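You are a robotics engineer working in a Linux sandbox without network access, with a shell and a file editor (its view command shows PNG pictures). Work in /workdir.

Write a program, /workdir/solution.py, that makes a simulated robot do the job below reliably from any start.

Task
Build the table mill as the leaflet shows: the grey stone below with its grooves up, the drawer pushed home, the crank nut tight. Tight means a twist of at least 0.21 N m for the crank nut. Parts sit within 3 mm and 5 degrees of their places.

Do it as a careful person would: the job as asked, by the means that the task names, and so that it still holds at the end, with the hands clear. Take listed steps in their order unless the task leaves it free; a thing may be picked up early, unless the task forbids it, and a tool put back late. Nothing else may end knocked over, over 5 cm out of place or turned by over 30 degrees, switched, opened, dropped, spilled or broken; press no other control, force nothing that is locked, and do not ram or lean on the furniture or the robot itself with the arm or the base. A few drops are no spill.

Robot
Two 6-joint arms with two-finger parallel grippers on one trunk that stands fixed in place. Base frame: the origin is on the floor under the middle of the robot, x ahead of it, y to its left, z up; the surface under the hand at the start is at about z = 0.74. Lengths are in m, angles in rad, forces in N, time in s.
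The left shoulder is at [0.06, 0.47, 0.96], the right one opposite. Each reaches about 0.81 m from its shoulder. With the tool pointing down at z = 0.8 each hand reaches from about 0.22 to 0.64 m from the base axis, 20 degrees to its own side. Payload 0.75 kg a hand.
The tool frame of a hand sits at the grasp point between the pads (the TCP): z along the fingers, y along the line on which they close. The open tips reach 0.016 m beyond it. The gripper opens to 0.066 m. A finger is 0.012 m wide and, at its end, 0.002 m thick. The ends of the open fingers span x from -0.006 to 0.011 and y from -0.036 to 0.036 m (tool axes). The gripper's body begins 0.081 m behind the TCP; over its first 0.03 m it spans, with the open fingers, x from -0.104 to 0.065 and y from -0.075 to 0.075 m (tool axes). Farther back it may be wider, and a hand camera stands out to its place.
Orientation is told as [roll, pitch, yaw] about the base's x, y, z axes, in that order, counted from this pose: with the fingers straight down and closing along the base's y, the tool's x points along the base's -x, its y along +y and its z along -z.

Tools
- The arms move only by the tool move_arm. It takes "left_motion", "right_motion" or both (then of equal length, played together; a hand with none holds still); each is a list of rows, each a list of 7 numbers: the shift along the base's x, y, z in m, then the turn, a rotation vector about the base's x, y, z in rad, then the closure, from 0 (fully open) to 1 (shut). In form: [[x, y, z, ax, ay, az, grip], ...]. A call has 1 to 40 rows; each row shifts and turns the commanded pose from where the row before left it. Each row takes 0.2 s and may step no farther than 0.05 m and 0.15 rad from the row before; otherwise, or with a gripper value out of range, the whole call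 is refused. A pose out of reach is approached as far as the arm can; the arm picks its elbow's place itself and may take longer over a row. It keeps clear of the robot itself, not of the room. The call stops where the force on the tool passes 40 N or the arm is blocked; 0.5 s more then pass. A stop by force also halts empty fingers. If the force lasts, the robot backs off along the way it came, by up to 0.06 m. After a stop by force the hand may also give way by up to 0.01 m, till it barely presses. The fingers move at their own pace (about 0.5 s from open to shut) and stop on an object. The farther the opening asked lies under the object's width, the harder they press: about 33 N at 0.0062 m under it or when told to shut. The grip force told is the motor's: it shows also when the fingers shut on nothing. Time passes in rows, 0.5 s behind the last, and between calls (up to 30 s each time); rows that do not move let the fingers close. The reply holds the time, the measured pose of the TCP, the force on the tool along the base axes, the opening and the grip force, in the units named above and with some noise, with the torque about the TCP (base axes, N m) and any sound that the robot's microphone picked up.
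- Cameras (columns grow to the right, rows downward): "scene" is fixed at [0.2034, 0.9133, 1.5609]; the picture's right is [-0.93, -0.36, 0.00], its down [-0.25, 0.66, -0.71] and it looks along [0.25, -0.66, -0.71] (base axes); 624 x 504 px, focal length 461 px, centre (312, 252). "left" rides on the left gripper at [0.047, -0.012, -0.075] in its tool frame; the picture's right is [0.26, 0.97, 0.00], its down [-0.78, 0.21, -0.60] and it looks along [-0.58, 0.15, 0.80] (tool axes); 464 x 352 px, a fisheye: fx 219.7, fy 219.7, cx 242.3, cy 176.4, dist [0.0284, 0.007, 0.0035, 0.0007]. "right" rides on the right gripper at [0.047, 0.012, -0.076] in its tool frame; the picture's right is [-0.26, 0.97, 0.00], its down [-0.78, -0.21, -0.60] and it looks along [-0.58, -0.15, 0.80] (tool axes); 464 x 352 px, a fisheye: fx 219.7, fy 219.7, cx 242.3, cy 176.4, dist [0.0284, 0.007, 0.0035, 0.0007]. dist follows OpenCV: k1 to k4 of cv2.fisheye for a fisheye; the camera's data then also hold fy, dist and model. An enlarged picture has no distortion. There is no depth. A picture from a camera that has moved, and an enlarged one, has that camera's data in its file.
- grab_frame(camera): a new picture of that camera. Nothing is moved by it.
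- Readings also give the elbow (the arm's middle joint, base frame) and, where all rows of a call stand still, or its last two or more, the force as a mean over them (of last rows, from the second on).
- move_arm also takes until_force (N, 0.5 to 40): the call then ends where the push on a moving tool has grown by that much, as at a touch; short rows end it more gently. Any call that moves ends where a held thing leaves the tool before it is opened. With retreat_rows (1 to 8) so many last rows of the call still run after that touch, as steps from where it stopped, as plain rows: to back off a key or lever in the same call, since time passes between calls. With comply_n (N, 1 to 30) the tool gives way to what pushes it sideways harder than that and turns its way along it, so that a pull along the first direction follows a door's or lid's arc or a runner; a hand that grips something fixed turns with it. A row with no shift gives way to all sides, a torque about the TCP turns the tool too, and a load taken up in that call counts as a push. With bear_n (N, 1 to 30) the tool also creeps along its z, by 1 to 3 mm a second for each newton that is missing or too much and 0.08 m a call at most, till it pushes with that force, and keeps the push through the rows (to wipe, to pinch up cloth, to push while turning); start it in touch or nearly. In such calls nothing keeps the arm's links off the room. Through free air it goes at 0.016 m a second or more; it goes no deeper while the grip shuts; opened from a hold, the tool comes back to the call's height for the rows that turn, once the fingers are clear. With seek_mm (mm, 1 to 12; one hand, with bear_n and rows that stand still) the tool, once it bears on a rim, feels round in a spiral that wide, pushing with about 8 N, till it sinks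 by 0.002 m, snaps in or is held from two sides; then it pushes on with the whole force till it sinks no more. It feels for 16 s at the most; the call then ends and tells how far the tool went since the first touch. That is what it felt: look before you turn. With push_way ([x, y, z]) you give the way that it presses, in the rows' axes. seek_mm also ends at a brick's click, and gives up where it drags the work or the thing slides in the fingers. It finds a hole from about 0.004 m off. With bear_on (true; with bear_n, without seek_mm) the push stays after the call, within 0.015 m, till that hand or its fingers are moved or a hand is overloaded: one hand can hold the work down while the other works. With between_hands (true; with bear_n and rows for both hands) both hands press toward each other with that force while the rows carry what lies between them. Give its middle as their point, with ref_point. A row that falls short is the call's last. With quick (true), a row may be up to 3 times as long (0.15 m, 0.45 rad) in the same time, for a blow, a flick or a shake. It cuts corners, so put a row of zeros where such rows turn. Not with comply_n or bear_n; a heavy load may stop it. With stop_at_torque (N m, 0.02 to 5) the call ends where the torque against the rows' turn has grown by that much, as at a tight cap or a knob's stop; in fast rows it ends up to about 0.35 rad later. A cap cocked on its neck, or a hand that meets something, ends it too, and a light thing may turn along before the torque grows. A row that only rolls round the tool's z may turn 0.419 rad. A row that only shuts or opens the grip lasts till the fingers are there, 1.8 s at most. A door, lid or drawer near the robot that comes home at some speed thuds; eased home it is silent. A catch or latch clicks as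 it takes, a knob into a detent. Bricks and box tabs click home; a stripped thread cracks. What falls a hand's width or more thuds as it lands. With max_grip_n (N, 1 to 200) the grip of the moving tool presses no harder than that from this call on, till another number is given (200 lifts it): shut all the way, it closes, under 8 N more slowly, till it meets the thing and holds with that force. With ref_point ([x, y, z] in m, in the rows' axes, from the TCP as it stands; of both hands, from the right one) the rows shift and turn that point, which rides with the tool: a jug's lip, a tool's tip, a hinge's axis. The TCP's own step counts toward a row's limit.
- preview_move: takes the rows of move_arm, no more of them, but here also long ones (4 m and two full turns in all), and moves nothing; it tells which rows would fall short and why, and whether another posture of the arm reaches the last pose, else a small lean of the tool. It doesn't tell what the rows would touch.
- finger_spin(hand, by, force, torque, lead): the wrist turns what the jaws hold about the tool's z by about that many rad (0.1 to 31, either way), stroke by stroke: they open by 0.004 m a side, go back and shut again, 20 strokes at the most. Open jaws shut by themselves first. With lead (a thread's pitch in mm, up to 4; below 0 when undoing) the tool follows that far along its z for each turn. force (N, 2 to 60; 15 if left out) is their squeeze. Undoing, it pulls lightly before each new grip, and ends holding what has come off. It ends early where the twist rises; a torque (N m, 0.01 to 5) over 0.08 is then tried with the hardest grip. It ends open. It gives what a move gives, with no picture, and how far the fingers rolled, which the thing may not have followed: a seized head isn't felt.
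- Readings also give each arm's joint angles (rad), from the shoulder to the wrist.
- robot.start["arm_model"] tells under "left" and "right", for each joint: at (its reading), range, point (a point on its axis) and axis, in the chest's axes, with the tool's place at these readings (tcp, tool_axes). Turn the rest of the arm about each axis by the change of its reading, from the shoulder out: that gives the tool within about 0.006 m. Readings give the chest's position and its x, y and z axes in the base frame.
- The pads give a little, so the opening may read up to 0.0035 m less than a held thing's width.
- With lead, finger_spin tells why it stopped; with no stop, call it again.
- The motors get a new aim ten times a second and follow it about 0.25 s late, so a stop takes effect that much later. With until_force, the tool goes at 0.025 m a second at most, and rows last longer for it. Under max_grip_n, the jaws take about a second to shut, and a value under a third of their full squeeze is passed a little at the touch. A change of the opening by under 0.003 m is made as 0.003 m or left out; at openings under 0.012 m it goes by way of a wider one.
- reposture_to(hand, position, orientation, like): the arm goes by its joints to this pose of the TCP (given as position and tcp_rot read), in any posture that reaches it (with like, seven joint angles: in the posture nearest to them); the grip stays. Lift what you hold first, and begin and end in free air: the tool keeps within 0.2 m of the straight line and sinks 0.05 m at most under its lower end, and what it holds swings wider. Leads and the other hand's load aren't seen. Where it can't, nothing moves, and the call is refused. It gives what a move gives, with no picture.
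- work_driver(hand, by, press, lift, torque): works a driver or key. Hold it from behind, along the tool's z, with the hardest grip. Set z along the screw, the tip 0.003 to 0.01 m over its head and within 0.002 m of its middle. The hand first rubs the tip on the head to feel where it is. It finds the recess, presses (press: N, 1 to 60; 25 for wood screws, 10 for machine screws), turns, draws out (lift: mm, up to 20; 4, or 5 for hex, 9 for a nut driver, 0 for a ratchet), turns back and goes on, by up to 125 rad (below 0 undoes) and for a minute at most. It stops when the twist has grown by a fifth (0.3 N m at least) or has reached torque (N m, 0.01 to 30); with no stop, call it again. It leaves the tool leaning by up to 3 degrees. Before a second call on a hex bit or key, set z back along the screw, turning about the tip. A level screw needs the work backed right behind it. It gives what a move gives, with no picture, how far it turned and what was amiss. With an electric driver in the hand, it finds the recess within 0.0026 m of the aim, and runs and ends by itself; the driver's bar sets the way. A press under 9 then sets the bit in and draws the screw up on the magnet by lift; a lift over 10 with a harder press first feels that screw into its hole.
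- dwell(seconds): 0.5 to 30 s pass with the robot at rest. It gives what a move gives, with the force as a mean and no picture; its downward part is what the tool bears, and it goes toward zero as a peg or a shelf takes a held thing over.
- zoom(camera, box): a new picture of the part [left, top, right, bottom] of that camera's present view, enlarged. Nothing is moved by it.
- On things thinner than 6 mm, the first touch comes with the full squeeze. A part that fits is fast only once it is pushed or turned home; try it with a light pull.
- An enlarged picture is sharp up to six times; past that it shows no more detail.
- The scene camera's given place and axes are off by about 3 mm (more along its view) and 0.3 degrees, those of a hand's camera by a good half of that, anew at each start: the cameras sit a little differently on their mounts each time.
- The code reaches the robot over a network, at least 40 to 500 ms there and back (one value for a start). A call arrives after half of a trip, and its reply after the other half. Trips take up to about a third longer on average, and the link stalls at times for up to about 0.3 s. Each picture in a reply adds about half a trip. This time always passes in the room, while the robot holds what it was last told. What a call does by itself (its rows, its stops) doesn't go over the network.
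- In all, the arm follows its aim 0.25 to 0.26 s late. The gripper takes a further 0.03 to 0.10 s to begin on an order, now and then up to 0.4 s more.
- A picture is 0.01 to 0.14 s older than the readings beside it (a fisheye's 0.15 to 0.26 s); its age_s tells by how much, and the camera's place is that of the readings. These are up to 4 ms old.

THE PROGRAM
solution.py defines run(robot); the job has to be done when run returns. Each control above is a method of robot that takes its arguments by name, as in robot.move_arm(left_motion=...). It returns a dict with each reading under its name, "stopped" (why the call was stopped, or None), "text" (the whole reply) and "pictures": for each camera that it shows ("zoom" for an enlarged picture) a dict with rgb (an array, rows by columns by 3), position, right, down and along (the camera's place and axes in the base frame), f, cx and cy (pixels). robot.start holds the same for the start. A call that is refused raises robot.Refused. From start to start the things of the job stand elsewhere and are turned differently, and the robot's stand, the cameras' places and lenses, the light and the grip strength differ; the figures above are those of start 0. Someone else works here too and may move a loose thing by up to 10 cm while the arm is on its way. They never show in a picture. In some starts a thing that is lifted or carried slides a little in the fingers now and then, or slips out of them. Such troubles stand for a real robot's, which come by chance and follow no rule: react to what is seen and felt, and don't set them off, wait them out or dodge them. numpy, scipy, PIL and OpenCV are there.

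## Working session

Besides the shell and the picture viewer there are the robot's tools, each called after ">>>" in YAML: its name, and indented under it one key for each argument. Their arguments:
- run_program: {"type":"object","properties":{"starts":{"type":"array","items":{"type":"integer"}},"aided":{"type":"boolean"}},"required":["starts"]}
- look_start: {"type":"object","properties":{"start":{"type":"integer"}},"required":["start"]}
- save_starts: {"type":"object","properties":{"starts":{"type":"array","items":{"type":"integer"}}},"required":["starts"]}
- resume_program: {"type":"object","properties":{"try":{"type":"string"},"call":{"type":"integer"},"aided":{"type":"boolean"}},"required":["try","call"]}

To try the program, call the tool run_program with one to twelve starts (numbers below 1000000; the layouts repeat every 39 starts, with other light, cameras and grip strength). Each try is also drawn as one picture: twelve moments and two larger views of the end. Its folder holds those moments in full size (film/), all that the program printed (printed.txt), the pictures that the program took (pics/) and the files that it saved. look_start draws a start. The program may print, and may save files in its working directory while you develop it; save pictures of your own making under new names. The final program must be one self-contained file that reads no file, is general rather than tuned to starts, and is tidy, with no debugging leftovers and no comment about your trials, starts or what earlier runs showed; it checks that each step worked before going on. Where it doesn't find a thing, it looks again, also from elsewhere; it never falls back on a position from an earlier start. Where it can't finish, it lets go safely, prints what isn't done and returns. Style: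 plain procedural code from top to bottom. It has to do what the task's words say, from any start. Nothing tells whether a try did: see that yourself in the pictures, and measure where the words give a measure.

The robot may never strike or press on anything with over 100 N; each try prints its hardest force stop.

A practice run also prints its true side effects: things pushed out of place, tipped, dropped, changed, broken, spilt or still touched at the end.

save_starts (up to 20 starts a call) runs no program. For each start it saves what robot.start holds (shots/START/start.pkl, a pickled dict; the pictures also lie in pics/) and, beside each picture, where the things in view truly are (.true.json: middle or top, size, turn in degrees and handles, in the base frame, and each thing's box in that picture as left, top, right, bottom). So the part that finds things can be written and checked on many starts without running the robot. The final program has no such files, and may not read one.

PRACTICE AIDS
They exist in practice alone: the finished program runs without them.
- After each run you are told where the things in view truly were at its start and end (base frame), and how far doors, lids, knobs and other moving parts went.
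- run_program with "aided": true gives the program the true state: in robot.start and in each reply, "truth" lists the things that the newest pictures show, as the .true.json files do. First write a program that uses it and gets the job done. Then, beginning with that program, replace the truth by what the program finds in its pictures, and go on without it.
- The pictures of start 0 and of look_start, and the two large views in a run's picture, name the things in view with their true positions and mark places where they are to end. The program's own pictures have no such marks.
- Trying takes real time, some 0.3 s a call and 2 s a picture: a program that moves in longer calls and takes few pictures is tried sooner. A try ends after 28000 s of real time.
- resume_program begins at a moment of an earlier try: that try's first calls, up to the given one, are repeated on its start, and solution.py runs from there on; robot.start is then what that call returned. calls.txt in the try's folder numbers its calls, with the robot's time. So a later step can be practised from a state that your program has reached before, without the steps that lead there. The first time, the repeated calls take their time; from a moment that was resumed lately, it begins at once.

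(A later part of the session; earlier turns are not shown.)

```bash
cd /workdir; cat src/60_plan.py
```

```text
# ---------------------------------------------------------------- room and reach

LEAST = np.array([-2.2, -1.2, 0.50, -2.6, 0.15, -2.95])
MOST = np.array([2.2, 1.19, 2.85, 2.6, 2.12, 2.95])
EASE = np.array([0.2, 0.1, 0.15, 0.3, 0.12, 0.15])      # how far from its limits a joint is at ease
BACK_OFF = 0.045


def tree(m):
    if 'tree' not in m:
        m['tree'] = cKDTree(dots(m, 0.375 * m['grain']))
    return m['tree']


def off_platform(points):
    """How far the points are from the robot's own platform, less the margin that the arms keep from it."""
    out = points[..., [0, 2]] - [0.18, 0.83]
    return norm(np.maximum(out, 0)) - 0.014


def gap(moving, fixed, most=0.012, floor=False):
    """The least distance, up to most, between two lists of bodies; with floor, also to table, mat and platform."""
    points = [apply(T, dots(m, m['grain'])) for m, T in moving]
    sizes = [np.full(len(p), 0.4 * m['grain'] - 0.5 * MM) for p, (m, _) in zip(points, moving)]
    centres = np.array([apply(T, m['centre']) for m, T in moving])
    radii = np.array([m['radius'] for m, _ in moving])
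    if floor:
        for p, size in zip(points, sizes):
            if p[:, 2].min() < MAT_TOP + most + size[0]:
                under = np.hypot(p[:, 2] - MAT_TOP, norm(beyond_mat(p)))
                most = min(most, np.minimum(under, p[:, 2] - TABLE_TOP).min() - size[0])
            most = min(most, off_platform(p).min())
    for m, T in fixed:
        near = np.nonzero(norm(centres - apply(T, m['centre'])) < radii + m['radius'] + most)[0]
        if len(near) and most > 0:
            p = (np.concatenate([points[i] for i in near]) - T[:3, 3]) @ T[:3, :3]
            size = np.concatenate([sizes[i] for i in near])
            close = (np.abs(p - m['centre']) - m['half']).max(1) < most + size
            if close.any():
                distance = tree(m).query(p[close], distance_upper_bound=most + size[close].max())[0]
                most = min(most, (distance - size[close]).min())
    return most


def fixed_bodies(*but):
    return all_but('mat', *but) + [(PEDESTAL, pose(arm['shoulder'])) for arm in ARM.values()]


def strain(hand, T):
    """How awkward it is for the arm to hold each pose; infinite where it can't."""
    q = joints_for(hand, T)
    room = np.minimum(q - LEAST, MOST - q)
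    cost = 5 * np.exp(-np.abs(room) / EASE).sum(-1) + 0.1 * q[..., 3] ** 2 + 0.02 * q[..., 5] ** 2
    return np.where((room > 0).all(-1), cost, np.inf)


def cheapest(costs, check, tries):
    """The option with the least sum of its cost and of what check(index) adds, which is dear to ask.
    check returns a cost and a result; so does this. After setbacks the choice is varied by RIG['whim']."""
    ranks = costs + RIG['whim'] * np.random.default_rng(round(10 * RIG['whim'])).random(costs.shape)
    least, best = np.inf, (np.inf, None)
    for i in np.argsort(ranks, axis=None)[:tries]:
        if ranks.flat[i] >= least - 0.15:
            break
        more, result = check(*np.unravel_index(i, costs.shape))
        if ranks.flat[i] + more < least:
            least, best = ranks.flat[i] + more, (costs.flat[i] + more, result)
    return best


def tightness(distance):
    return 6 * np.exp(-distance / (2.5 * MM)) if distance > 1.2 * MM else np.inf


# ---------------------------------------------------------------- grasps

def twins(name):
    """The turns that leave a part looking the same."""
    fold = FOLD[kind(name)]
    return np.array([pose(R=rot_z(2 * np.pi * k / fold)) for k in range(fold)])


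def jaw_range(points, side, half):
    """How far in and out one finger can go from this half opening, and how far up it it first touches."""
    x, y, up = points[:, 0] / MM, side * points[:, 1] / MM, 16 - points[:, 2] / MM
    on = (up > 0) & (up < 97) & (x > np.maximum(-1.6 - 0.365 * up, -28)) & (x < np.minimum(8.5 + 0.22 * up, 29))
    inner, outer = y[on] - np.minimum(0.1 * up[on], 6), y[on] - np.minimum(1 + 0.47 * up[on], 27)
    within = outer < half
    if not within.any():
        return np.inf, 0, 0
    first = np.where(within, inner, -np.inf).argmax()
    return inner[first], outer[~within].min(initial=33), up[on][first]


def grasps(name):
    """The ways to hold a part: the tool's pose in the part's frame, the width, the opening, and a cost."""
    m = MESH[kind(name)]
    if 'grasps' in m:
        return m['grasps']
    found = []
    for centre, heading_, width, depth, cost in PINCHES[kind(name)]:
        centre = np.array(centre) * MM
        points = tree(m).data[norm(tree(m).data - centre) < 0.105]
        y = rot_z(heading_ * DEG)[:, 0]
        for angle in np.arange(-180, 180, 7.5) * DEG:
            for closing in (y, -y):
                z = rot(y * angle) @ -UP
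                G = pose(centre, np.c_[np.cross(closing, z), closing, z]) @ pose([-2.5 * MM, 0, (depth - 16) * MM])
                local = apply(inv(G), points)
                (a, a_out, a_up), (b, b_out, b_up) = [jaw_range(local, side, width / 2 + 3) for side in (1, -1)]
                spare = min(a_out - a, b_out - b)
                if abs(a + b - width) > 3.5 or max(a_up, b_up) > 26 or spare < 3.5:
                    continue
                G = G @ pose([0, (a - b) / 2 * MM, 0])
                opening = (a + b + 2 * min(0.55 * spare if spare < 12 else spare, 7)) * MM
                if gap(hand_bodies(G, opening)[4:], [(m, np.eye(4))]) > 4 * MM:
                    found.append((G, (a + b) * MM, opening, cost + 4 * np.exp(-spare / 3)))
    m['grasps'] = dict(zip(('G', 'width', 'opening', 'cost'), map(np.array, zip(*found))))
    return m['grasps']


def tilt_cost(name, T):
    return (6.0 if name in HEAVY else 1.0) * np.arccos(np.clip(-T[..., 2, 2], -1, 1)) ** 2


def over_floor(T):
    """Whether the hand, roughly, stays off the table and the platform at each pose."""
    corners = np.array([(x, side * y, z) for x, y, z in ((3, 2, 16), (65, 24, -70), (-105, 23, -81), (0, 76, -81))
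                        for side in (-1, 1)]) * MM
    points = np.swapaxes(T[..., :3, :3] @ corners.T + T[..., :3, 3:], -1, -2)
    return np.minimum(points[..., 2] - TABLE_TOP, off_platform(points)).min(-1) > 1 * MM


def hold_costs(hand, name, T, rise):
    """The cost of holding the part with the tool at each pose, and that much higher."""
    cost = np.maximum(strain(hand, T), strain(hand, shifted(T, rise * UP))) + tilt_cost(name, T)
    return np.where(over_floor(T), cost, np.inf)


def way_out(hand, T, opening, part, others):
    """The best way for the open hand to leave T or come to it: a cost for its narrowness, and the shift."""
    fore = link_bodies(hand, joints_for(hand, T))[1:]
    here = gap(hand_bodies(T, opening) + fore, others, floor=True)
    best = np.inf, None
    for away in (unit(UP - T[:3, 2]), UP, -T[:3, 2]):
        cost = tightness(here) + 0.3 * strain(hand, shifted(T, away * BACK_OFF))
        least, near = here, 2.5 * MM
        for share in (0.15, 0.4, 0.7, 1):
            if cost < best[0] - 0.2:
                bodies = hand_bodies(shifted(T, away * share * BACK_OFF), opening)
                least, near = gap(bodies, others, least, True), gap(bodies, [part], near)
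                cost = (tightness(least) + min(tightness(near + 1 * MM) - tightness(3.5 * MM), 10)
                        + 0.3 * strain(hand, shifted(T, away * BACK_OFF)))
        if cost < best[0] - 0.2 and gap(bodies, [part]) > 5 * MM:
            best = cost, away * BACK_OFF
    return best


def hold_of(hand):
    return ARM[hand]['in_hand'], ARM[hand]['width']


def plan_setting(hand, name, seats, rise, hold=None):
    """How the hand can lower the part from that high onto one of the seats, and leave.
    hold: the part's pose in the hand and its width there, if not the present ones."""
    in_hand, width = hold or hold_of(hand)
    T = seats @ inv(in_hand)
    others = fixed_bodies(name)

    def check(k):
        part = MESH[kind(name)], seats[k]
        for spare in (0.011, 0.007, 0.004):
            opening = np.clip(width + spare, 0.0125, FULL_OPENING)
            if gap(hand_bodies(T[k], opening)[:4], others, 3 * MM) == 3 * MM:
                break
        cost, away = way_out(hand, T[k], opening, part, others)
        if cost < np.inf:
            cost += tightness(min(gap(hand_bodies(shifted(T[k], share * rise * UP), width), others)
                                  for share in (0.3, 0.65, 1))) / 2
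        return cost, dict(seat=seats[k], opening=opening, away=away)

    return cheapest(hold_costs(hand, name, T, rise), check, 8)


def finishing(name, seats, rise):
    """For each hand and grasp, the cost of setting the part on a seat: a lower bound, and a way to ask exactly."""
    g = grasps(name)
    bound = {hand: hold_costs(hand, name, seats[:, None] @ g['G'], rise).min(0) + g['cost'] for hand in ARM}
    known = {}

    def exactly(hand, i):
        if (hand, i) not in known:
            known[hand, i] = plan_setting(hand, name, seats, rise, (inv(g['G'][i]), g['width'][i]))[0] + g['cost'][i]
        return known[hand, i]

    return bound, exactly


def plan_taking(hand, name, i, at, others):
    """How the hand can take the part, which lies at that pose, with grasp i."""
    g = grasps(name)
    T = at @ twins(name) @ g['G'][i]

    def check(k):
        cost, away = way_out(hand, T[k], g['opening'][i], (MESH[kind(name)], at), others)
        return cost, dict(hand=hand, G=inv(at) @ T[k], width=g['width'][i], opening=g['opening'][i], away=away)

    return cheapest(hold_costs(hand, name, T, 0.04), check, 10)


def taking_bounds(hand, name, at):
    """Lower bounds of plan_taking's cost for poses of the part (first axes) and grasps (last axis)."""
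    T = at[..., None, None, :, :] @ (twins(name)[:, None] @ grasps(name)['G'])
    return hold_costs(hand, name, T, 0.04).min(-2)


def plan_direct(name, at, finish, tries=60):
    """The best way to take the part so that the same hand can set it in its place."""
    bound, exactly = finish
    hands, others = list(ARM), fixed_bodies(name)
    costs = np.array([taking_bounds(hand, name, at) + bound[hand] for hand in hands])

    def check(h, i):
        cost, taking = plan_taking(hands[h], name, i, at, others)
        return cost + (exactly(hands[h], i) if taking else 0) - costs[h, i], taking

    return cheapest(costs, check, tries)


def plan_handover(giver, name, finish, hold):
    """Where in the air the other hand can take the part over so that it can then set it in its place."""
    (bound, exactly), (in_hand, width) = finish, hold
    taker, g, m = OTHER[giver], grasps(name), MESH[kind(name)]
    useful = [i for i in np.argsort(bound[taker])[:70] if bound[taker][i] < bound[taker].min() + 3]
    if not useful:
        return np.inf, None
    side, opening = 1 if giver == 'left' else -1, min(width + 0.012, FULL_OPENING)
    tools = np.array([pose([x, side * y, z], rot_z(side * az * DEG) @ rot_y(-tilt * DEG) @ TOOL_DOWN @ rot_z(roll * DEG))
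                      for x, y, z in ((0.30, 0.04, 1.0), (0.36, 0.06, 1.04)) for az in (-110, -85, -60, -35)
                      for tilt in (15, 40, 65) for roll in range(0, 360, 45)])
    giving = strain(giver, tools) + 0.5 * np.array([lean(T @ in_hand) for T in tools]) ** 2
    holds = (twins(name)[::2 if FOLD[kind(name)] == ROUND else 1, None] @ g['G'][useful]).reshape(-1, 4, 4)
    which = np.tile(useful, len(holds) // len(useful))
    own = hand_bodies(inv(in_hand), opening)
    backs = np.array([[0, 0, -20], [0, 0, -95], [-75, 0, -100], [0, 60, -95], [0, -60, -95]]) * MM
    apart = norm((holds[:, None, :3, :3] @ backs[..., None])[..., None, :, 0] + holds[:, None, None, :3, 3]
                 - apply(inv(in_hand), backs)).min((1, 2))
    crowding = np.where(apart > 0.04, 8 * np.exp(-apart / 0.04), np.inf)
    costs = giving[:, None] + strain(taker, (tools @ in_hand)[:, None] @ holds) + bound[taker][which] + crowding
    others, between = fixed_bodies(name), {}

    def check(t, k):
        i, at = which[k], tools[t] @ in_hand
        if k not in between:
            between[k] = min(gap(hand_bodies(holds[k] @ pose([0, 0, -back]), g['opening'][i]), own, 0.04)
                             for back in (0, 0.02))
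        if between[k] < 0.012 or exactly(taker, i) == np.inf:
            return np.inf, None
        T = at @ holds[k]
        first = hand_bodies(tools[t], opening) + link_bodies(giver, joints_for(giver, tools[t]))[1:]
        second = hand_bodies(T, g['opening'][i]) + link_bodies(taker, joints_for(taker, T))[1:]
        if gap(first + second + [(m, at)], others, 0.04, True) < 0.035:
            return np.inf, None
        coming, away = way_out(taker, T, g['opening'][i], (m, at), first)
        leaving, back = way_out(giver, tools[t], opening, (m, at), second)
        cost = coming + leaving + exactly(taker, i) - bound[taker][i] + 8 * np.exp(-between[k] / 0.012)
        return cost, dict(tool=tools[t], opening=opening, away=back,
                          taking=dict(hand=taker, G=holds[k], width=g['width'][i], opening=g['opening'][i], away=away))

    costs[costs > np.partition(costs, 2, axis=0)[2]] = np.inf
    return cheapest(costs, check, 300)


def leg_stands():
    """The holes in which a leg can stand: those of the rack, then those of the base."""
    return np.array([PLACE['rack'] @ pose([0, 0.075 - 0.05 * k, 0]) for k in range(4)]
                    + [PLACE['base'] @ pose(np.array([x, y, 45]) * MM) for x, y in LEG_HOLES])


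def free_spots(name, reach):
    """Spots on the mat with that much room round them, and a cost for the want of more."""
    spots = grid(apply(PLACE['mat'], [-0.07, -0.1, 0]), 0.42, 0.03)
    rim = np.array([R[:, 0] for R in QUARTERS]) * reach * 0.8
    spots = spots[norm(beyond_mat(spots[:, None] + rim)).max(1) == 0]
    taken = cKDTree(np.concatenate([apply(T, dots(body, 8 * MM)) for body, T in fixed_bodies(name)])[:, :2])
    room = taken.query(spots[:, :2])[0] - reach
    return spots[room > 0.005], 3 * np.exp(-room[room > 0.005] / 0.015)


def free_places(name):
    """Where the part can be put down upright (turns, places), and a cost for the want of room there."""
    m = MESH[kind(name)]
    if kind(name) in ('leg', 'spindle'):
        filled = [T[:3, 3] for body, T in all_but(name) if body is m]
        holes = leg_stands() if kind(name) == 'leg' else [PLACE['block']]
        holes = [T for T in holes if all(norm(T[:3, 3] - p) > 0.01 for p in filled)]
        return np.array(holes).reshape(-1, 4, 4) @ twins(name)[:, None], 3
    spots, crowding = free_spots(name, norm(m['V'][:, :2] - m['mass_centre'][:2]).max())
    return np.array([laid(m, rot_z(yaw * DEG), spots) for yaw in range(0, 360, 30)]), crowding


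def plan_staging(hand, name, finish, hold):
    """Where the hand can put the part down so that it can be taken anew and set in its place."""
    (seats, crowding), in_hand = free_places(name), hold[0]
    if not seats.size:
        return np.inf, None
    setting = hold_costs(hand, name, seats @ inv(in_hand), 0.04) + crowding
    best = np.argsort(setting, axis=0)[:2]
    seats = np.take_along_axis(seats, best[..., None, None], 0).reshape(-1, 4, 4)
    setting = np.take_along_axis(setting, best, 0).ravel()
    bounds = np.array([min((taking_bounds(h, name, seat) + finish[0][h]).min() for h in ARM) if cost < 8 else np.inf
                       for seat, cost in zip(seats, setting)])

    def check(k):
        cost, plan = plan_setting(hand, name, seats[k:k + 1], 0.04, hold)
        if plan:
            cost += plan_direct(name, seats[k], finish, 20)[0] - bounds[k]
        return cost - hold_costs(hand, name, seats[k] @ inv(in_hand), 0.04), plan

    return cheapest(setting + bounds, check, 6)


def plan_passing(hand, name, finish, hold=None):
    """The better of handing the part over and of putting it down for a new grasp."""
    hold = hold or hold_of(hand)
    cost, plan = plan_handover(hand, name, finish, hold)
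    if cost > 8:
        staged, staging = plan_staging(hand, name, finish, hold)
        if staged < cost:
            return staged, staging
    return cost, plan


def plan_fetching(name, seats, rise):
    """How to take the part from where it lies: for one hand's work if that is easy enough, else to pass it on."""
    finish = finishing(name, seats, rise)
    best = plan_direct(name, PLACE[name], finish)
    if best[0] < 9:
        return best
    hands, others, g = list(ARM), fixed_bodies(name), grasps(name)
    costs = np.array([taking_bounds(hand, name, PLACE[name]) + g['cost'] for hand in hands])
    costs += 0.8 * np.random.default_rng(0).random(costs.shape)
    asked = 0
    for h, i in zip(*np.unravel_index(np.argsort(costs, axis=None)[:80], costs.shape)):
        if costs[h, i] + 4 > best[0] or asked >= (5 if best[1] else 12):
            break
        cost, taking = plan_taking(hands[h], name, i, PLACE[name], others)
        if cost + 4 < best[0]:
            cost += g['cost'][i] + plan_passing(hands[h], name, finish, (inv(taking['G']), taking['width']))[0] + 1
            asked += 1
            if cost < best[0]:
                best = cost, taking
    return best


# ---------------------------------------------------------------- ways through the air

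def load_bodies(hand, q):
    """What of the arm can run into things, with the part that it holds."""
    arm = ARM[hand]
    T = tool_pose(hand, q)
    held = [(MESH[kind(arm['held'])], T @ arm['in_hand'])] if arm['held'] else []
    return hand_bodies(T, arm['width']) + link_bodies(hand, q)[1:] + held


def plan_way(hand, goal):
    """Postures through which the arm gets to the goal clear of everything; None if none are found."""
    start = ARM[hand]['q']
    others = fixed_bodies(ARM[hand]['held']) + arm_bodies(OTHER[hand])
    ends = [(q, gap(load_bodies(hand, q), others, 0.03, True)) for q in (start, goal)]

    def clear(a, b):
        shares = np.linspace(0, 1, int(stretch(hand, a, b) / 0.015) + 2)[1:]
        for share in np.random.default_rng(0).permutation(shares):
            q = a + share * (b - a)
            need = min(0.028, *[0.8 * room - 1 * MM + 0.25 * stretch(hand, q, end) for end, room in ends])
            if need > 0 and gap(load_bodies(hand, q), others, need, True) < need:
                return False
        return True

    def drawn_back(q, up, back):
        T = chain(hand, q)[0]
        for pull in np.arange(back, back + 0.2, 0.02):
            drawn = solve(hand, T[:3, 3] + up * UP - pull * rot_z(q[0])[:, 0], T[:3, :3])
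            if drawn[2] > min(q[2], 0.7):
                break
        return np.clip(drawn, np.minimum(LEAST, q), np.maximum(MOST, q))

    if clear(start, goal):
        return [goal]
    shifts = [(up, back) for up in (0, 0.03, 0.07, 0.12, 0.18, 0.25) for back in (0, 0.06, 0.14)]
    rng = np.random.default_rng(0)
    for attempt in range(3):
        sides = []
        for end in (start, goal):
            vias = [drawn_back(end, *s) + attempt * rng.normal(size=6) * [0.15, 0.05, 0.05, 0.1, 0.1, 0.2]
                    for s in shifts]
            sides.append([q for q in vias if q[2] > 0.46 and clear(end, q)])
        pairs = sorted(((a, b) for a in sides[0] for b in sides[1]),
                       key=lambda p: stretch(hand, start, p[0]) + stretch(hand, *p) + stretch(hand, p[1], goal))
        for a, b in pairs:
            if clear(a, b):
                return [a, b, goal]
    return None


def posed_bodies(hand, poses, width):
    """The bodies of the hand and forearm at each of the poses."""
    return [body for T in poses for body in hand_bodies(T, width) + link_bodies(hand, joints_for(hand, T))]


def plan_lookout(hand, points, busy, sight, steep=0.45):
    """A pose, well clear of the busy bodies, from which the hand's camera sees the points from across that sight,
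    looking down about so steeply (the sine)."""
    target, arm = points.mean(0), ARM[hand]
    turns = np.array([rot_z(az * DEG) @ rot_y(-tilt * DEG) @ TOOL_DOWN @ rot_z(roll * DEG) for az in range(-150, 151, 15)
                      for tilt in (0, 15, 30, 50) for roll in (0, 90, 180, 270)])
    looks = turns @ [-0.68, 0, 0.73]
    distances = np.array([0.22, 0.28, 0.35, 0.45])[:, None]
    T = np.tile(np.eye(4), (len(distances), len(turns), 1, 1))
    T[..., :3, :3] = turns
    T[..., :3, 3] = target - distances[..., None] * looks - turns @ arm['mount'][:3, 3]
    costs = (strain(hand, T) + 5 * distances + 2 * (looks @ sight) ** 2 + 4 * (looks[:, 2] + steep) ** 2
             + 0.3 * norm(joints_for(hand, T) - arm['q']))
    costs[T[..., 2, 3] < MAT_TOP + 0.09] = np.inf
    others = fixed_bodies() + busy

    def check(d, k):
        bodies = posed_bodies(hand, [T[d, k]], FULL_OPENING)
        if gap(bodies[:6] + bodies[7:], others, 0.05, True) < 0.05:
            return np.inf, None
        unseen = hidden(apply(T[d, k], arm['mount'][:3, 3]), points, others).mean()
        return 4 * unseen + hidden(RIG['scene']['T'][:3, 3], points, bodies).mean(), T[d, k]

    return cheapest(costs, check, 150)[1]
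```

```bash
cd /workdir; cat src/70_act.py src/50_look.py
```

```text
# ---------------------------------------------------------------- taking and setting down

TIPS = np.array([2.5, 0, 10]) * MM      # between the fingertips, in the tool's frame
SHUT = 1.2 * MM                         # fingers that read less hold nothing
HOVER = 1.0 * MM                        # how far over its seat a part is let go


def choose_home(hand):
    """A folded posture in which the arm hides little of the table from the scene camera."""
    side = 1 if hand == 'left' else -1
    waists = np.array([-1.4, 1.1, 1.5, 1.9])
    homes = [pose(ARM[hand]['shoulder'], rot_z(side * waist)) @ pose([0.3, 0, 0.17], TOOL_DOWN) for waist in waists]
    spots = np.concatenate([grid([0.47, y], 0.21, 0.03) for y in (-0.2, 0.1, 0.4)])
    hides = [hidden(RIG['scene']['T'][:3, 3], spots, posed_bodies(hand, [T], FULL_OPENING)).mean() for T in homes]
    ARM[hand]['home'] = cheapest(20 * np.array(hides) + 0.1 * waists, lambda k: (0, homes[k]), 1)[1]


def go_home(hand):
    travel(hand, ARM[hand]['home'])


def travel(hand, T):
    """Takes the tool to T through free air."""
    vias, other = plan_way(hand, joints_for(hand, T)), OTHER[hand]
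    if vias is None and not ARM[other]['held'] and norm(miss(other, ARM[other]['home'])[:3]) > 0.05:
        pass_through(other, plan_way(other, joints_for(other, ARM[other]['home'])))
        vias = plan_way(hand, joints_for(hand, T))
    pass_through(hand, vias)


def pass_through(hand, vias):
    if vias is None:
        raise Setback(f'there is no clear way for the {hand} arm')
    at, path = ARM[hand]['q'], []
    for q in vias:
        shares = np.linspace(0, 1, int(stretch(hand, at, q) / (0.022 if ARM[hand]['held'] else 0.03)) + 3)[1:]
        path += [at + (q - at) * s * s * (3 - 2 * s) for s in shares]
        at = q
    follow(hand, path, 1)
    ARM[hand]['sag'] = ARM[hand]['aim'] - ARM[hand]['q'] - ARM[hand]['slack']


def make_room(hand, busy):
    """Gets the idle hand out of the way of the busy bodies."""
    if gap(arm_bodies(hand), busy, 0.045) < 0.045:
        go_home(hand)


def sees(hand, points, busy, sight):
    """Whether the hand's camera has a good view of the points from where it is, and from across that sight."""
    T = lens_of(hand)['T']
    look = points.mean(0) - T[:3, 3]
    covered = hidden(T[:3, 3], points, fixed_bodies() + busy + hand_bodies(tool_pose(hand), FULL_OPENING, False))
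    return unit(look) @ T[:3, 2] > 0.85 and norm(look) < 0.42 and abs(unit(look) @ sight) < 0.75 and covered.mean() < 0.3


def stand_by(hand, busy, points, sight):
    """Takes the idle hand, if it can, to where it sees the points and is clear of the busy bodies."""
    if not sees(hand, points, busy, sight):
        T = plan_lookout(hand, points, busy + arm_bodies(OTHER[hand]), sight)
        vias = None if T is None else plan_way(hand, joints_for(hand, T))
        if vias:
            ARM[hand]['grip'] = 0.0
            pass_through(hand, vias)


def check_hold(hand, cameras=(), scale=1.0):
    """Sees how the part sits in the hand. It can shift between the fingers, and swivel about their closing line."""
    name, T = ARM[hand]['held'], tool_pose(hand)
    if ARM[hand]['width'] < SHUT:
        raise Setback(f'the {kind(name)} has slipped out of the {hand} hand')
    tips = apply(T, TIPS)
    prior = np.kron(np.eye(2), T[:3, :3]) @ spread_of([2 * MM, 1 * MM, 2 * MM], [0.025, 0.05, 0.03])
    swivels = [twist(np.r_[0, 0, 0, angle * T[:3, 1]], tips) for angle in (-1.2, -0.8, -0.4, 0.4, 0.8, 1.2)]
    if not measure(name, views(name, hand, cameras), scale * prior, tips, motions=swivels):
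        raise Setback(f'the {kind(name)} is not to be made out in the {hand} hand')


def has_moved(T, before):
    way = difference(T, before)
    return norm(way[:3]) > 0.01 or norm(way[3:]) > 0.2


def reach_round(name, taking, prior):
    """Brings the open hand from nearby round the part, guided by its camera."""
    hand, away, planned = taking['hand'], taking['away'], PLACE[name]
    for cameras, share in ((['scene'], 0.4), ([], 0)):
        confirm(name, hand, cameras, prior * (1 if cameras else 0.5))
        if has_moved(PLACE[name], planned):
            raise Setback(f'the {kind(name)} has moved')
        T = PLACE[name] @ taking['G']
        if share:
            settle(hand, shifted(T, 0.9 * away), 3 * MM, TIPS, 3, 0.016)
            left = slide(hand, shifted(T, share * away), 0.015, point=TIPS)
        else:
            settle(hand, shifted(T, 0.35 * away), 1.8 * MM, TIPS, 3, 0.035)
            left = slide(hand, T, 0.007, point=TIPS, askew=0.05)
        if left > 3.5 * MM:
            raise Setback(f'the {hand} hand met something on its way to the {kind(name)}')
    settle(hand, T, 1.2 * MM, TIPS, 3, 0.05)


def back_away(hand, opening, away):
    """Opens the fingers and draws them clear."""
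    T = tool_pose(hand)
    set_opening(hand, opening)
    slide(hand, shifted(T, 0.3 * away), 0.007, point=TIPS, askew=0.06)
    slide(hand, shifted(T, away), 0.018, point=TIPS, askew=0.06)


def close_on(name, taking, prior):
    """Takes hold of the part, from the mat or from the other hand."""
    hand, arm, giver = taking['hand'], ARM[taking['hand']], holder(name)
    arm['grip'] = float(max(0, 1 - taking['opening'] / FULL_OPENING))
    near = shifted(PLACE[name] @ taking['G'], taking['away'])
    travel(hand, near)
    try:
        reach_round(name, taking, prior)
        in_hand = inv(tool_pose(hand)) @ PLACE[name]
        set_opening(hand, 0)
        if abs(arm['width'] - taking['width'] + 1.5 * MM) > 4 * MM or arm['width'] < SHUT:
            raise Setback(f'the {hand} hand missed the {kind(name)}')
    except Setback:
        back_away(hand, taking['opening'], taking['away'] * np.clip(norm(miss(hand, near)[:3]) / BACK_OFF, 0.2, 1))
        raise
    in_hand[1, 3] = inv(taking['G'])[1, 3]
    if giver:
        ARM[giver]['held'] = None
    arm.update(held=name, in_hand=in_hand)
    carry_along(hand)


def lift(hand, height):
    point = ARM[hand]['in_hand'][:3, 3] if ARM[hand]['held'] else TIPS
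    return slide(hand, shifted(tool_pose(hand), height * UP), 0.012, 20, point, 0.06)


def take(name, taking, rise):
    hand, T = taking['hand'], PLACE[name] @ taking['G']
    make_room(OTHER[hand], posed_bodies(hand, [T, shifted(T, taking['away'])], taking['opening']))
    close_on(name, taking, lying_prior(name, PLACE[name]))
    lift(hand, rise)
    if name not in HEAVY:
        check_hold(hand, ['scene'])


def hand_over(giver, plan):
    name, taker, planned = ARM[giver]['held'], OTHER[giver], ARM[giver]['in_hand']
    part = MESH[kind(name)], plan['tool'] @ planned
    make_room(taker, posed_bodies(giver, [plan['tool']], FULL_OPENING) + [part])
    travel(giver, plan['tool'])
    settle(giver, plan['tool'], 4 * MM, tries=2, askew=0.04)
    check_hold(giver, ['scene'])
    if not has_moved(ARM[giver]['in_hand'], planned):
        close_on(name, plan['taking'], spread_of(2.5 * MM, 0.025))
        relax(giver)
        back_away(giver, plan['opening'], plan['away'])
        check_hold(taker, [giver])


def set_down(hand, plan, clear, entry, aside=0):
    """Lowers the held part onto its seat. From clear upward it is free of everything; at entry its fit begins, so
    far aside of the seat. Leaves it in the hand if it has slid there so that the plan no longer holds."""
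    arm, name, seat, planned = ARM[hand], ARM[hand]['held'], plan['seat'], ARM[hand]['in_hand']
    m, cameras, (span, askew) = MESH[kind(name)], [OTHER[hand], 'scene'], FITS[kind(name)]
    last, drop = (-1.5 * MM, 0.9 * MM) if kind(name) in SLIM else (HOVER, 3.2 * MM)

    def tool_at(height, shift=0):
        return within_reach(hand, shifted(seat, height * UP + shift) @ inv(arm['in_hand']), foot())

    def foot():
        return arm['in_hand'][:3, 3]

    def height():
        """Of the fit's highest point over the seat."""
        return (PLACE[name] - seat)[2, 3] + span * MM * lean(inv(seat) @ PLACE[name])

    def enter(lead, bias):
        settle(hand, tool_at(entry + 9 * MM, lead), 2 * MM, foot(), 4, min(askew, 0.025))
        slide(hand, tool_at(entry + 3 * MM, lead), 0.004, point=foot(), askew=1.25 * askew)
        settle(hand, tool_at(entry + 2 * MM, lead), 1.0 * MM, foot(), 4, 1.25 * askew)
        slide(hand, tool_at(max(entry - 10 * MM, HOVER), bias), 0.005, 5, foot(), 0.08)
        check_hold(hand, cameras)
        return height() < max(entry - 5 * MM, 3.2 * MM)

    def at_rest(leeway):
        off = difference(PLACE[name], seat)
        return max(norm(off[:2]) / (1.1 * MM), height() / drop, norm(off[3:]) / askew) < 1 + leeway

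    def come_to_rest(leeway):
        for tries in range(4):
            if at_rest(tries * leeway):
                return True
            if (PLACE[name] - seat)[2, 3] > 3 * MM:
                slide(hand, tool_at(HOVER), 0.005, 5, foot(), 1.5 * askew)
            settle(hand, tool_at(last), 0.9 * MM, foot(), 3, 0.75 * askew)
            check_hold(hand, cameras, 0.5)
        return at_rest(4 * leeway)

    busy = posed_bodies(hand, [tool_at(0), tool_at(clear + 0.03), shifted(tool_at(0), plan['away'])], plan['opening'])
    make_room(OTHER[hand], busy)
    travel(hand, tool_at(clear + 0.03))
    stand_by(OTHER[hand], busy, apply(shifted(seat, entry * UP), dots(m, 0.012)),
             unit(apply(seat, m['centre']) - apply(tool_at(0), arm['mount'][:3, 3])))
    check_hold(hand, cameras)
    if has_moved(arm['in_hand'], planned):
        return
    settle(hand, tool_at(clear + 0.022), 2.5 * MM, foot(), 4, 0.014)
    if slide(hand, tool_at(entry + 12 * MM), 0.01, point=foot()) > 8 * MM:
        lift(hand, clear - entry + 0.02)
        raise Setback(f'something is in the way of the {kind(name)}')
    bias = np.zeros(3)
    for attempt in range(7):
        check_hold(hand, cameras, 0.5)
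        if has_moved(arm['in_hand'], planned):
            lift(hand, clear - entry + 0.02)
            return
        lead = aside + bias + rot_z(2.4 * attempt)[:, 0] * (attempt > 2) * 1.3 * MM
        if not enter(lead, bias):
            off = (PLACE[name] - seat)[:3, 3] - aside
            bias = np.clip(0.7 * bias - 0.5 * off * [1, 1, 0], -1.5 * MM, 1.5 * MM)
        elif come_to_rest((0.07 if kind(name) in SLIM else 0.25) * (1 + attempt)):
            break
        relax(hand)
        slide(hand, tool_at(entry + 14 * MM, aside), 0.008, 10, foot())
    else:
        raise Setback(f'the {kind(name)} does not go onto its seat')
    relax(hand, np.eye(6)[0])
    arm['held'] = None
    PLACE[name][2, 3] = seat[2, 3]
    back_away(hand, plan['opening'], plan['away'])
    confirm(name, hand, cameras, spread_of(2 * MM, 0.025))


def put_away(hand):
    """Lowers what the hand holds onto a free spot of the mat, however it lies in the fingers, and lets go."""
    arm, name = ARM[hand], ARM[hand]['held']
    m, R = MESH[kind(name)], PLACE[name][:3, :3]
    spots, crowding = free_spots(name, m['radius'] + 0.01)
    seats = np.array([laid(m, rot_z(yaw * DEG) @ lie, spots) for lie in rests(name) + [R] for yaw in range(0, 360, 30)])
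    costs = hold_costs(hand, name, seats @ inv(arm['in_hand']), 0.05) + crowding + 2 * (1 - seats[..., 2, 2])

    def check(i, k):
        return plan_setting(hand, name, seats[i, k:k + 1], 0.05)

    plan = cheapest(costs, check, 40)[1]
    if plan is None:
        raise Setback(f'there is no place to put the {kind(name)} down')
    T = plan['seat'] @ inv(arm['in_hand'])
    travel(hand, shifted(T, 0.06 * UP))
    slide(hand, shifted(T, -0.02 * UP), 0.006, 3, TIPS)
    relax(hand)
    arm['held'] = None
    back_away(hand, plan['opening'], plan['away'])


# ---------------------------------------------------------------- looking

FIXTURES = ('base', 'mat', 'rack', 'block')


def kind(name):
    return name.rstrip('1234')


def bodies_of(names):
    return [(MESH[kind(name)], PLACE[name]) for name in names]


def all_but(*names):
    return bodies_of(name for name in PLACE if name not in names)


def holder(name):
    return next((hand for hand, arm in ARM.items() if arm['held'] == name), None)


def forget(name):
    RIG['lost'][name] = middle(name)
    del PLACE[name]


def middle(name):
    return apply(PLACE[name], MESH[kind(name)]['centre'])


def robot_in_view(camera):
    """The robot's bodies that can hide something from that camera."""
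    found = [(PEDESTAL, pose(arm['shoulder'])) for arm in ARM.values()]
    for hand, arm in ARM.items():
        found += hand_bodies(tool_pose(hand), arm['width'], False) if hand == camera else arm_bodies(hand)
    return found


def lens_of(camera):
    """A stand-in for the picture that the camera would take now."""
    if camera == 'scene':
        return RIG['scene']
    return dict(ARM[camera]['lens'], T=tool_pose(camera) @ ARM[camera]['mount'])


def snap(camera, target=None, radius=0.0):
    """A new picture, enlarged round the target if one is given. None if the target is out of view."""
    if target is None:
        pic = picture(RIG['robot'].grab_frame(camera=camera)['pictures'][camera])
    else:
        lens = lens_of(camera)
        size = np.array(lens['valid'].shape[::-1])
        if not in_view(lens, target):
            return None
        u = project(lens, target)
        half = np.maximum(radius / norm(target - lens['T'][:3, 3]) * lens['f'] * size / size[1], size / 12)
        frame = np.r_[np.maximum(u - half, 0), np.minimum(u + half, size)]
        pic = picture(RIG['robot'].zoom(camera=camera, box=frame.tolist())['pictures']['zoom'])
    if camera != 'scene':
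        take_reading(camera, pic['T'] @ inv(ARM[camera]['told_mount']))
    pic.update(T=lens_of(camera)['T'], camera=camera, robot=robot_in_view(camera))
    return pic


def calibrate(pic, unsure=()):
    """Finds from the things at rest where a hand's camera truly was, and so the errors of its arm."""
    hand, arm = pic['camera'], ARM[pic['camera']]
    unsure = [name for name in PLACE if name in unsure or holder(name)]
    T = tool_pose(hand)
    at = T[:3, 3]
    J = np.c_[jacobian(hand, arm['q'] + arm['error'][:6], at - arm['error'][6:9]), np.eye(6, 3),
              np.r_[T[:3, :3], np.zeros((3, 3))], np.eye(6)]
    C = J @ arm['doubt'] @ J.T
    prior = np.linalg.cholesky(C)
    fit = align([pic], all_but(*unsure), bodies_of(unsure), at, prior, enough=0.42)
    if fit['score'] < 0.25 or fit['support'] < 20:
        return False
    gain, info = arm['doubt'] @ J.T, fit['info'] / 3
    arm['error'] = arm['error'] - gain @ np.linalg.solve(C, prior @ fit['z'])
    arm['doubt'] = arm['doubt'] - gain @ np.linalg.solve(np.eye(6) + info @ C, info) @ gain.T
    arm['doubt'] = (arm['doubt'] + arm['doubt'].T) / 2
    carry_along(hand)
    pic.update(T=lens_of(hand)['T'], robot=robot_in_view(hand))
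    return True


def calibrate_mount(hand, shots):
    """Finds from the fingertips how the camera sits on the hand. shots: pairs of picture and opening."""
    mount = ARM[hand]['mount']
    for width in sorted({round(w, 3) for _, w in shots}, reverse=True):
        pics = [dict(pic, T=mount, robot=[]) for pic, w in shots if round(w, 3) == width]
        tips = hand_bodies(np.eye(4), width)[0:4:2]
        fit = align(pics, tips, [], mount[:3, 3], spread_of(1.8 * MM, 0.003))
        if fit['score'] > 0.3:
            mount = inv(fit['motion']) @ mount
    ARM[hand]['mount'] = mount


def share_seen(camera, name):
    """How much of the thing nothing hides from that camera."""
    lens = lens_of(camera)
    points = apply(PLACE[name], dots(MESH[kind(name)], 6 * MM))
    covered = hidden(lens['T'][:3, 3], points, all_but(name) + robot_in_view(camera))
    return np.mean(~covered & in_view(lens, points))


def views(name, hand, cameras=()):
    """Pictures of a thing from the hand at work, if any, and, enlarged, from those other cameras that see it."""
    pics = []
    if hand:
        pics.append(snap(hand))
        calibrate(pics[0], [name])
    for camera in cameras:
        if share_seen(camera, name) > 0.15:
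            pic = snap(camera, middle(name), MESH[kind(name)]['radius'] + 0.045)
            if pic and (camera == 'scene' or calibrate(pic, [name])):
                pics.append(pic)
    return pics


def check_base():
    """Sees how far the base, with what is on it, has slid. Returns whether it was made out."""
    names = ['base'] + RIG['mounted']
    pic = snap('scene', apply(PLACE['base'], [-0.02, -0.03, 0.05]), 0.16)
    for widen in (1, 4, 12):
        fit = align([pic], bodies_of(names), all_but(*names), PLACE['base'][:3, 3],
                    widen * spread_of([3 * MM, 3 * MM, 0], [0, 0, 0.015]), enough=0.5)
        if fit['score'] > 0.45 and fit['count'] > 150:
            PLACE.update({name: fit['motion'] @ PLACE[name] for name in names})
            return True
    return False


def fitted(name, T, pics, prior, centre, enough):
    """The thing's best pose near T, and how well the pictures bear it out."""
    fit = align(pics, [(MESH[kind(name)], T)], all_but(name), centre, prior, enough)
    return fit['score'] * min(fit['count'] / 30, 1), fit['motion'] @ T


def facing(name, T, pics):
    """The pose T; for a loose drawer, which looks alike from both ends, turned round if its knob is seen so."""
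    def knob_seen(X):
        fit = refine(pics, [(MESH['knob'], X)], all_but('drawer') + [(MESH['drawer'], X)], X[:3, 3],
                     spread_of(0.3 * MM, 0), np.zeros(6), (1.2,))
        return fit['support'] - 0.25 * fit['count']

    turned = T @ pose([13.6 * MM, 0, 0], HALF_TURN)
    return turned if name == 'drawer' and not holder(name) and knob_seen(turned) > knob_seen(T) + 2 else T


def measure(name, pics, prior, centre=None, enough=0.66, motions=()):
    """Fits a thing to the pictures, and notes its new pose if it agrees with them. Where it agrees poorly, the fit
    is tried again farther afield, also after each of the motions."""
    centre = middle(name) if centre is None else centre
    score, T = fitted(name, PLACE[name], pics, prior, centre, enough)
    if score < 0.5:
        far = max((fitted(name, motion @ PLACE[name], pics, 4 * prior, centre, 1) for motion in (np.eye(4), *motions)),
                  key=lambda f: f[0])
        if far[0] > max(score + 0.06, 0.45):
            score, T = far
    if score < 0.36:
        return False
    PLACE[name] = facing(name, T, pics) if len(pics) > 1 else T
    if holder(name):
        ARM[holder(name)]['in_hand'] = inv(tool_pose(holder(name))) @ T
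    return True


def confirm(name, hand, cameras, prior):
    """Measures a thing that ought to be there; if those cameras don't make it out, with the others alone."""
    if not (measure(name, views(name, hand, cameras), prior)
            or measure(name, views(name, None, [OTHER[hand], 'scene']), prior)):
        if not holder(name):
            forget(name)
        raise Setback(f'the {kind(name)} is not where it should be')
```

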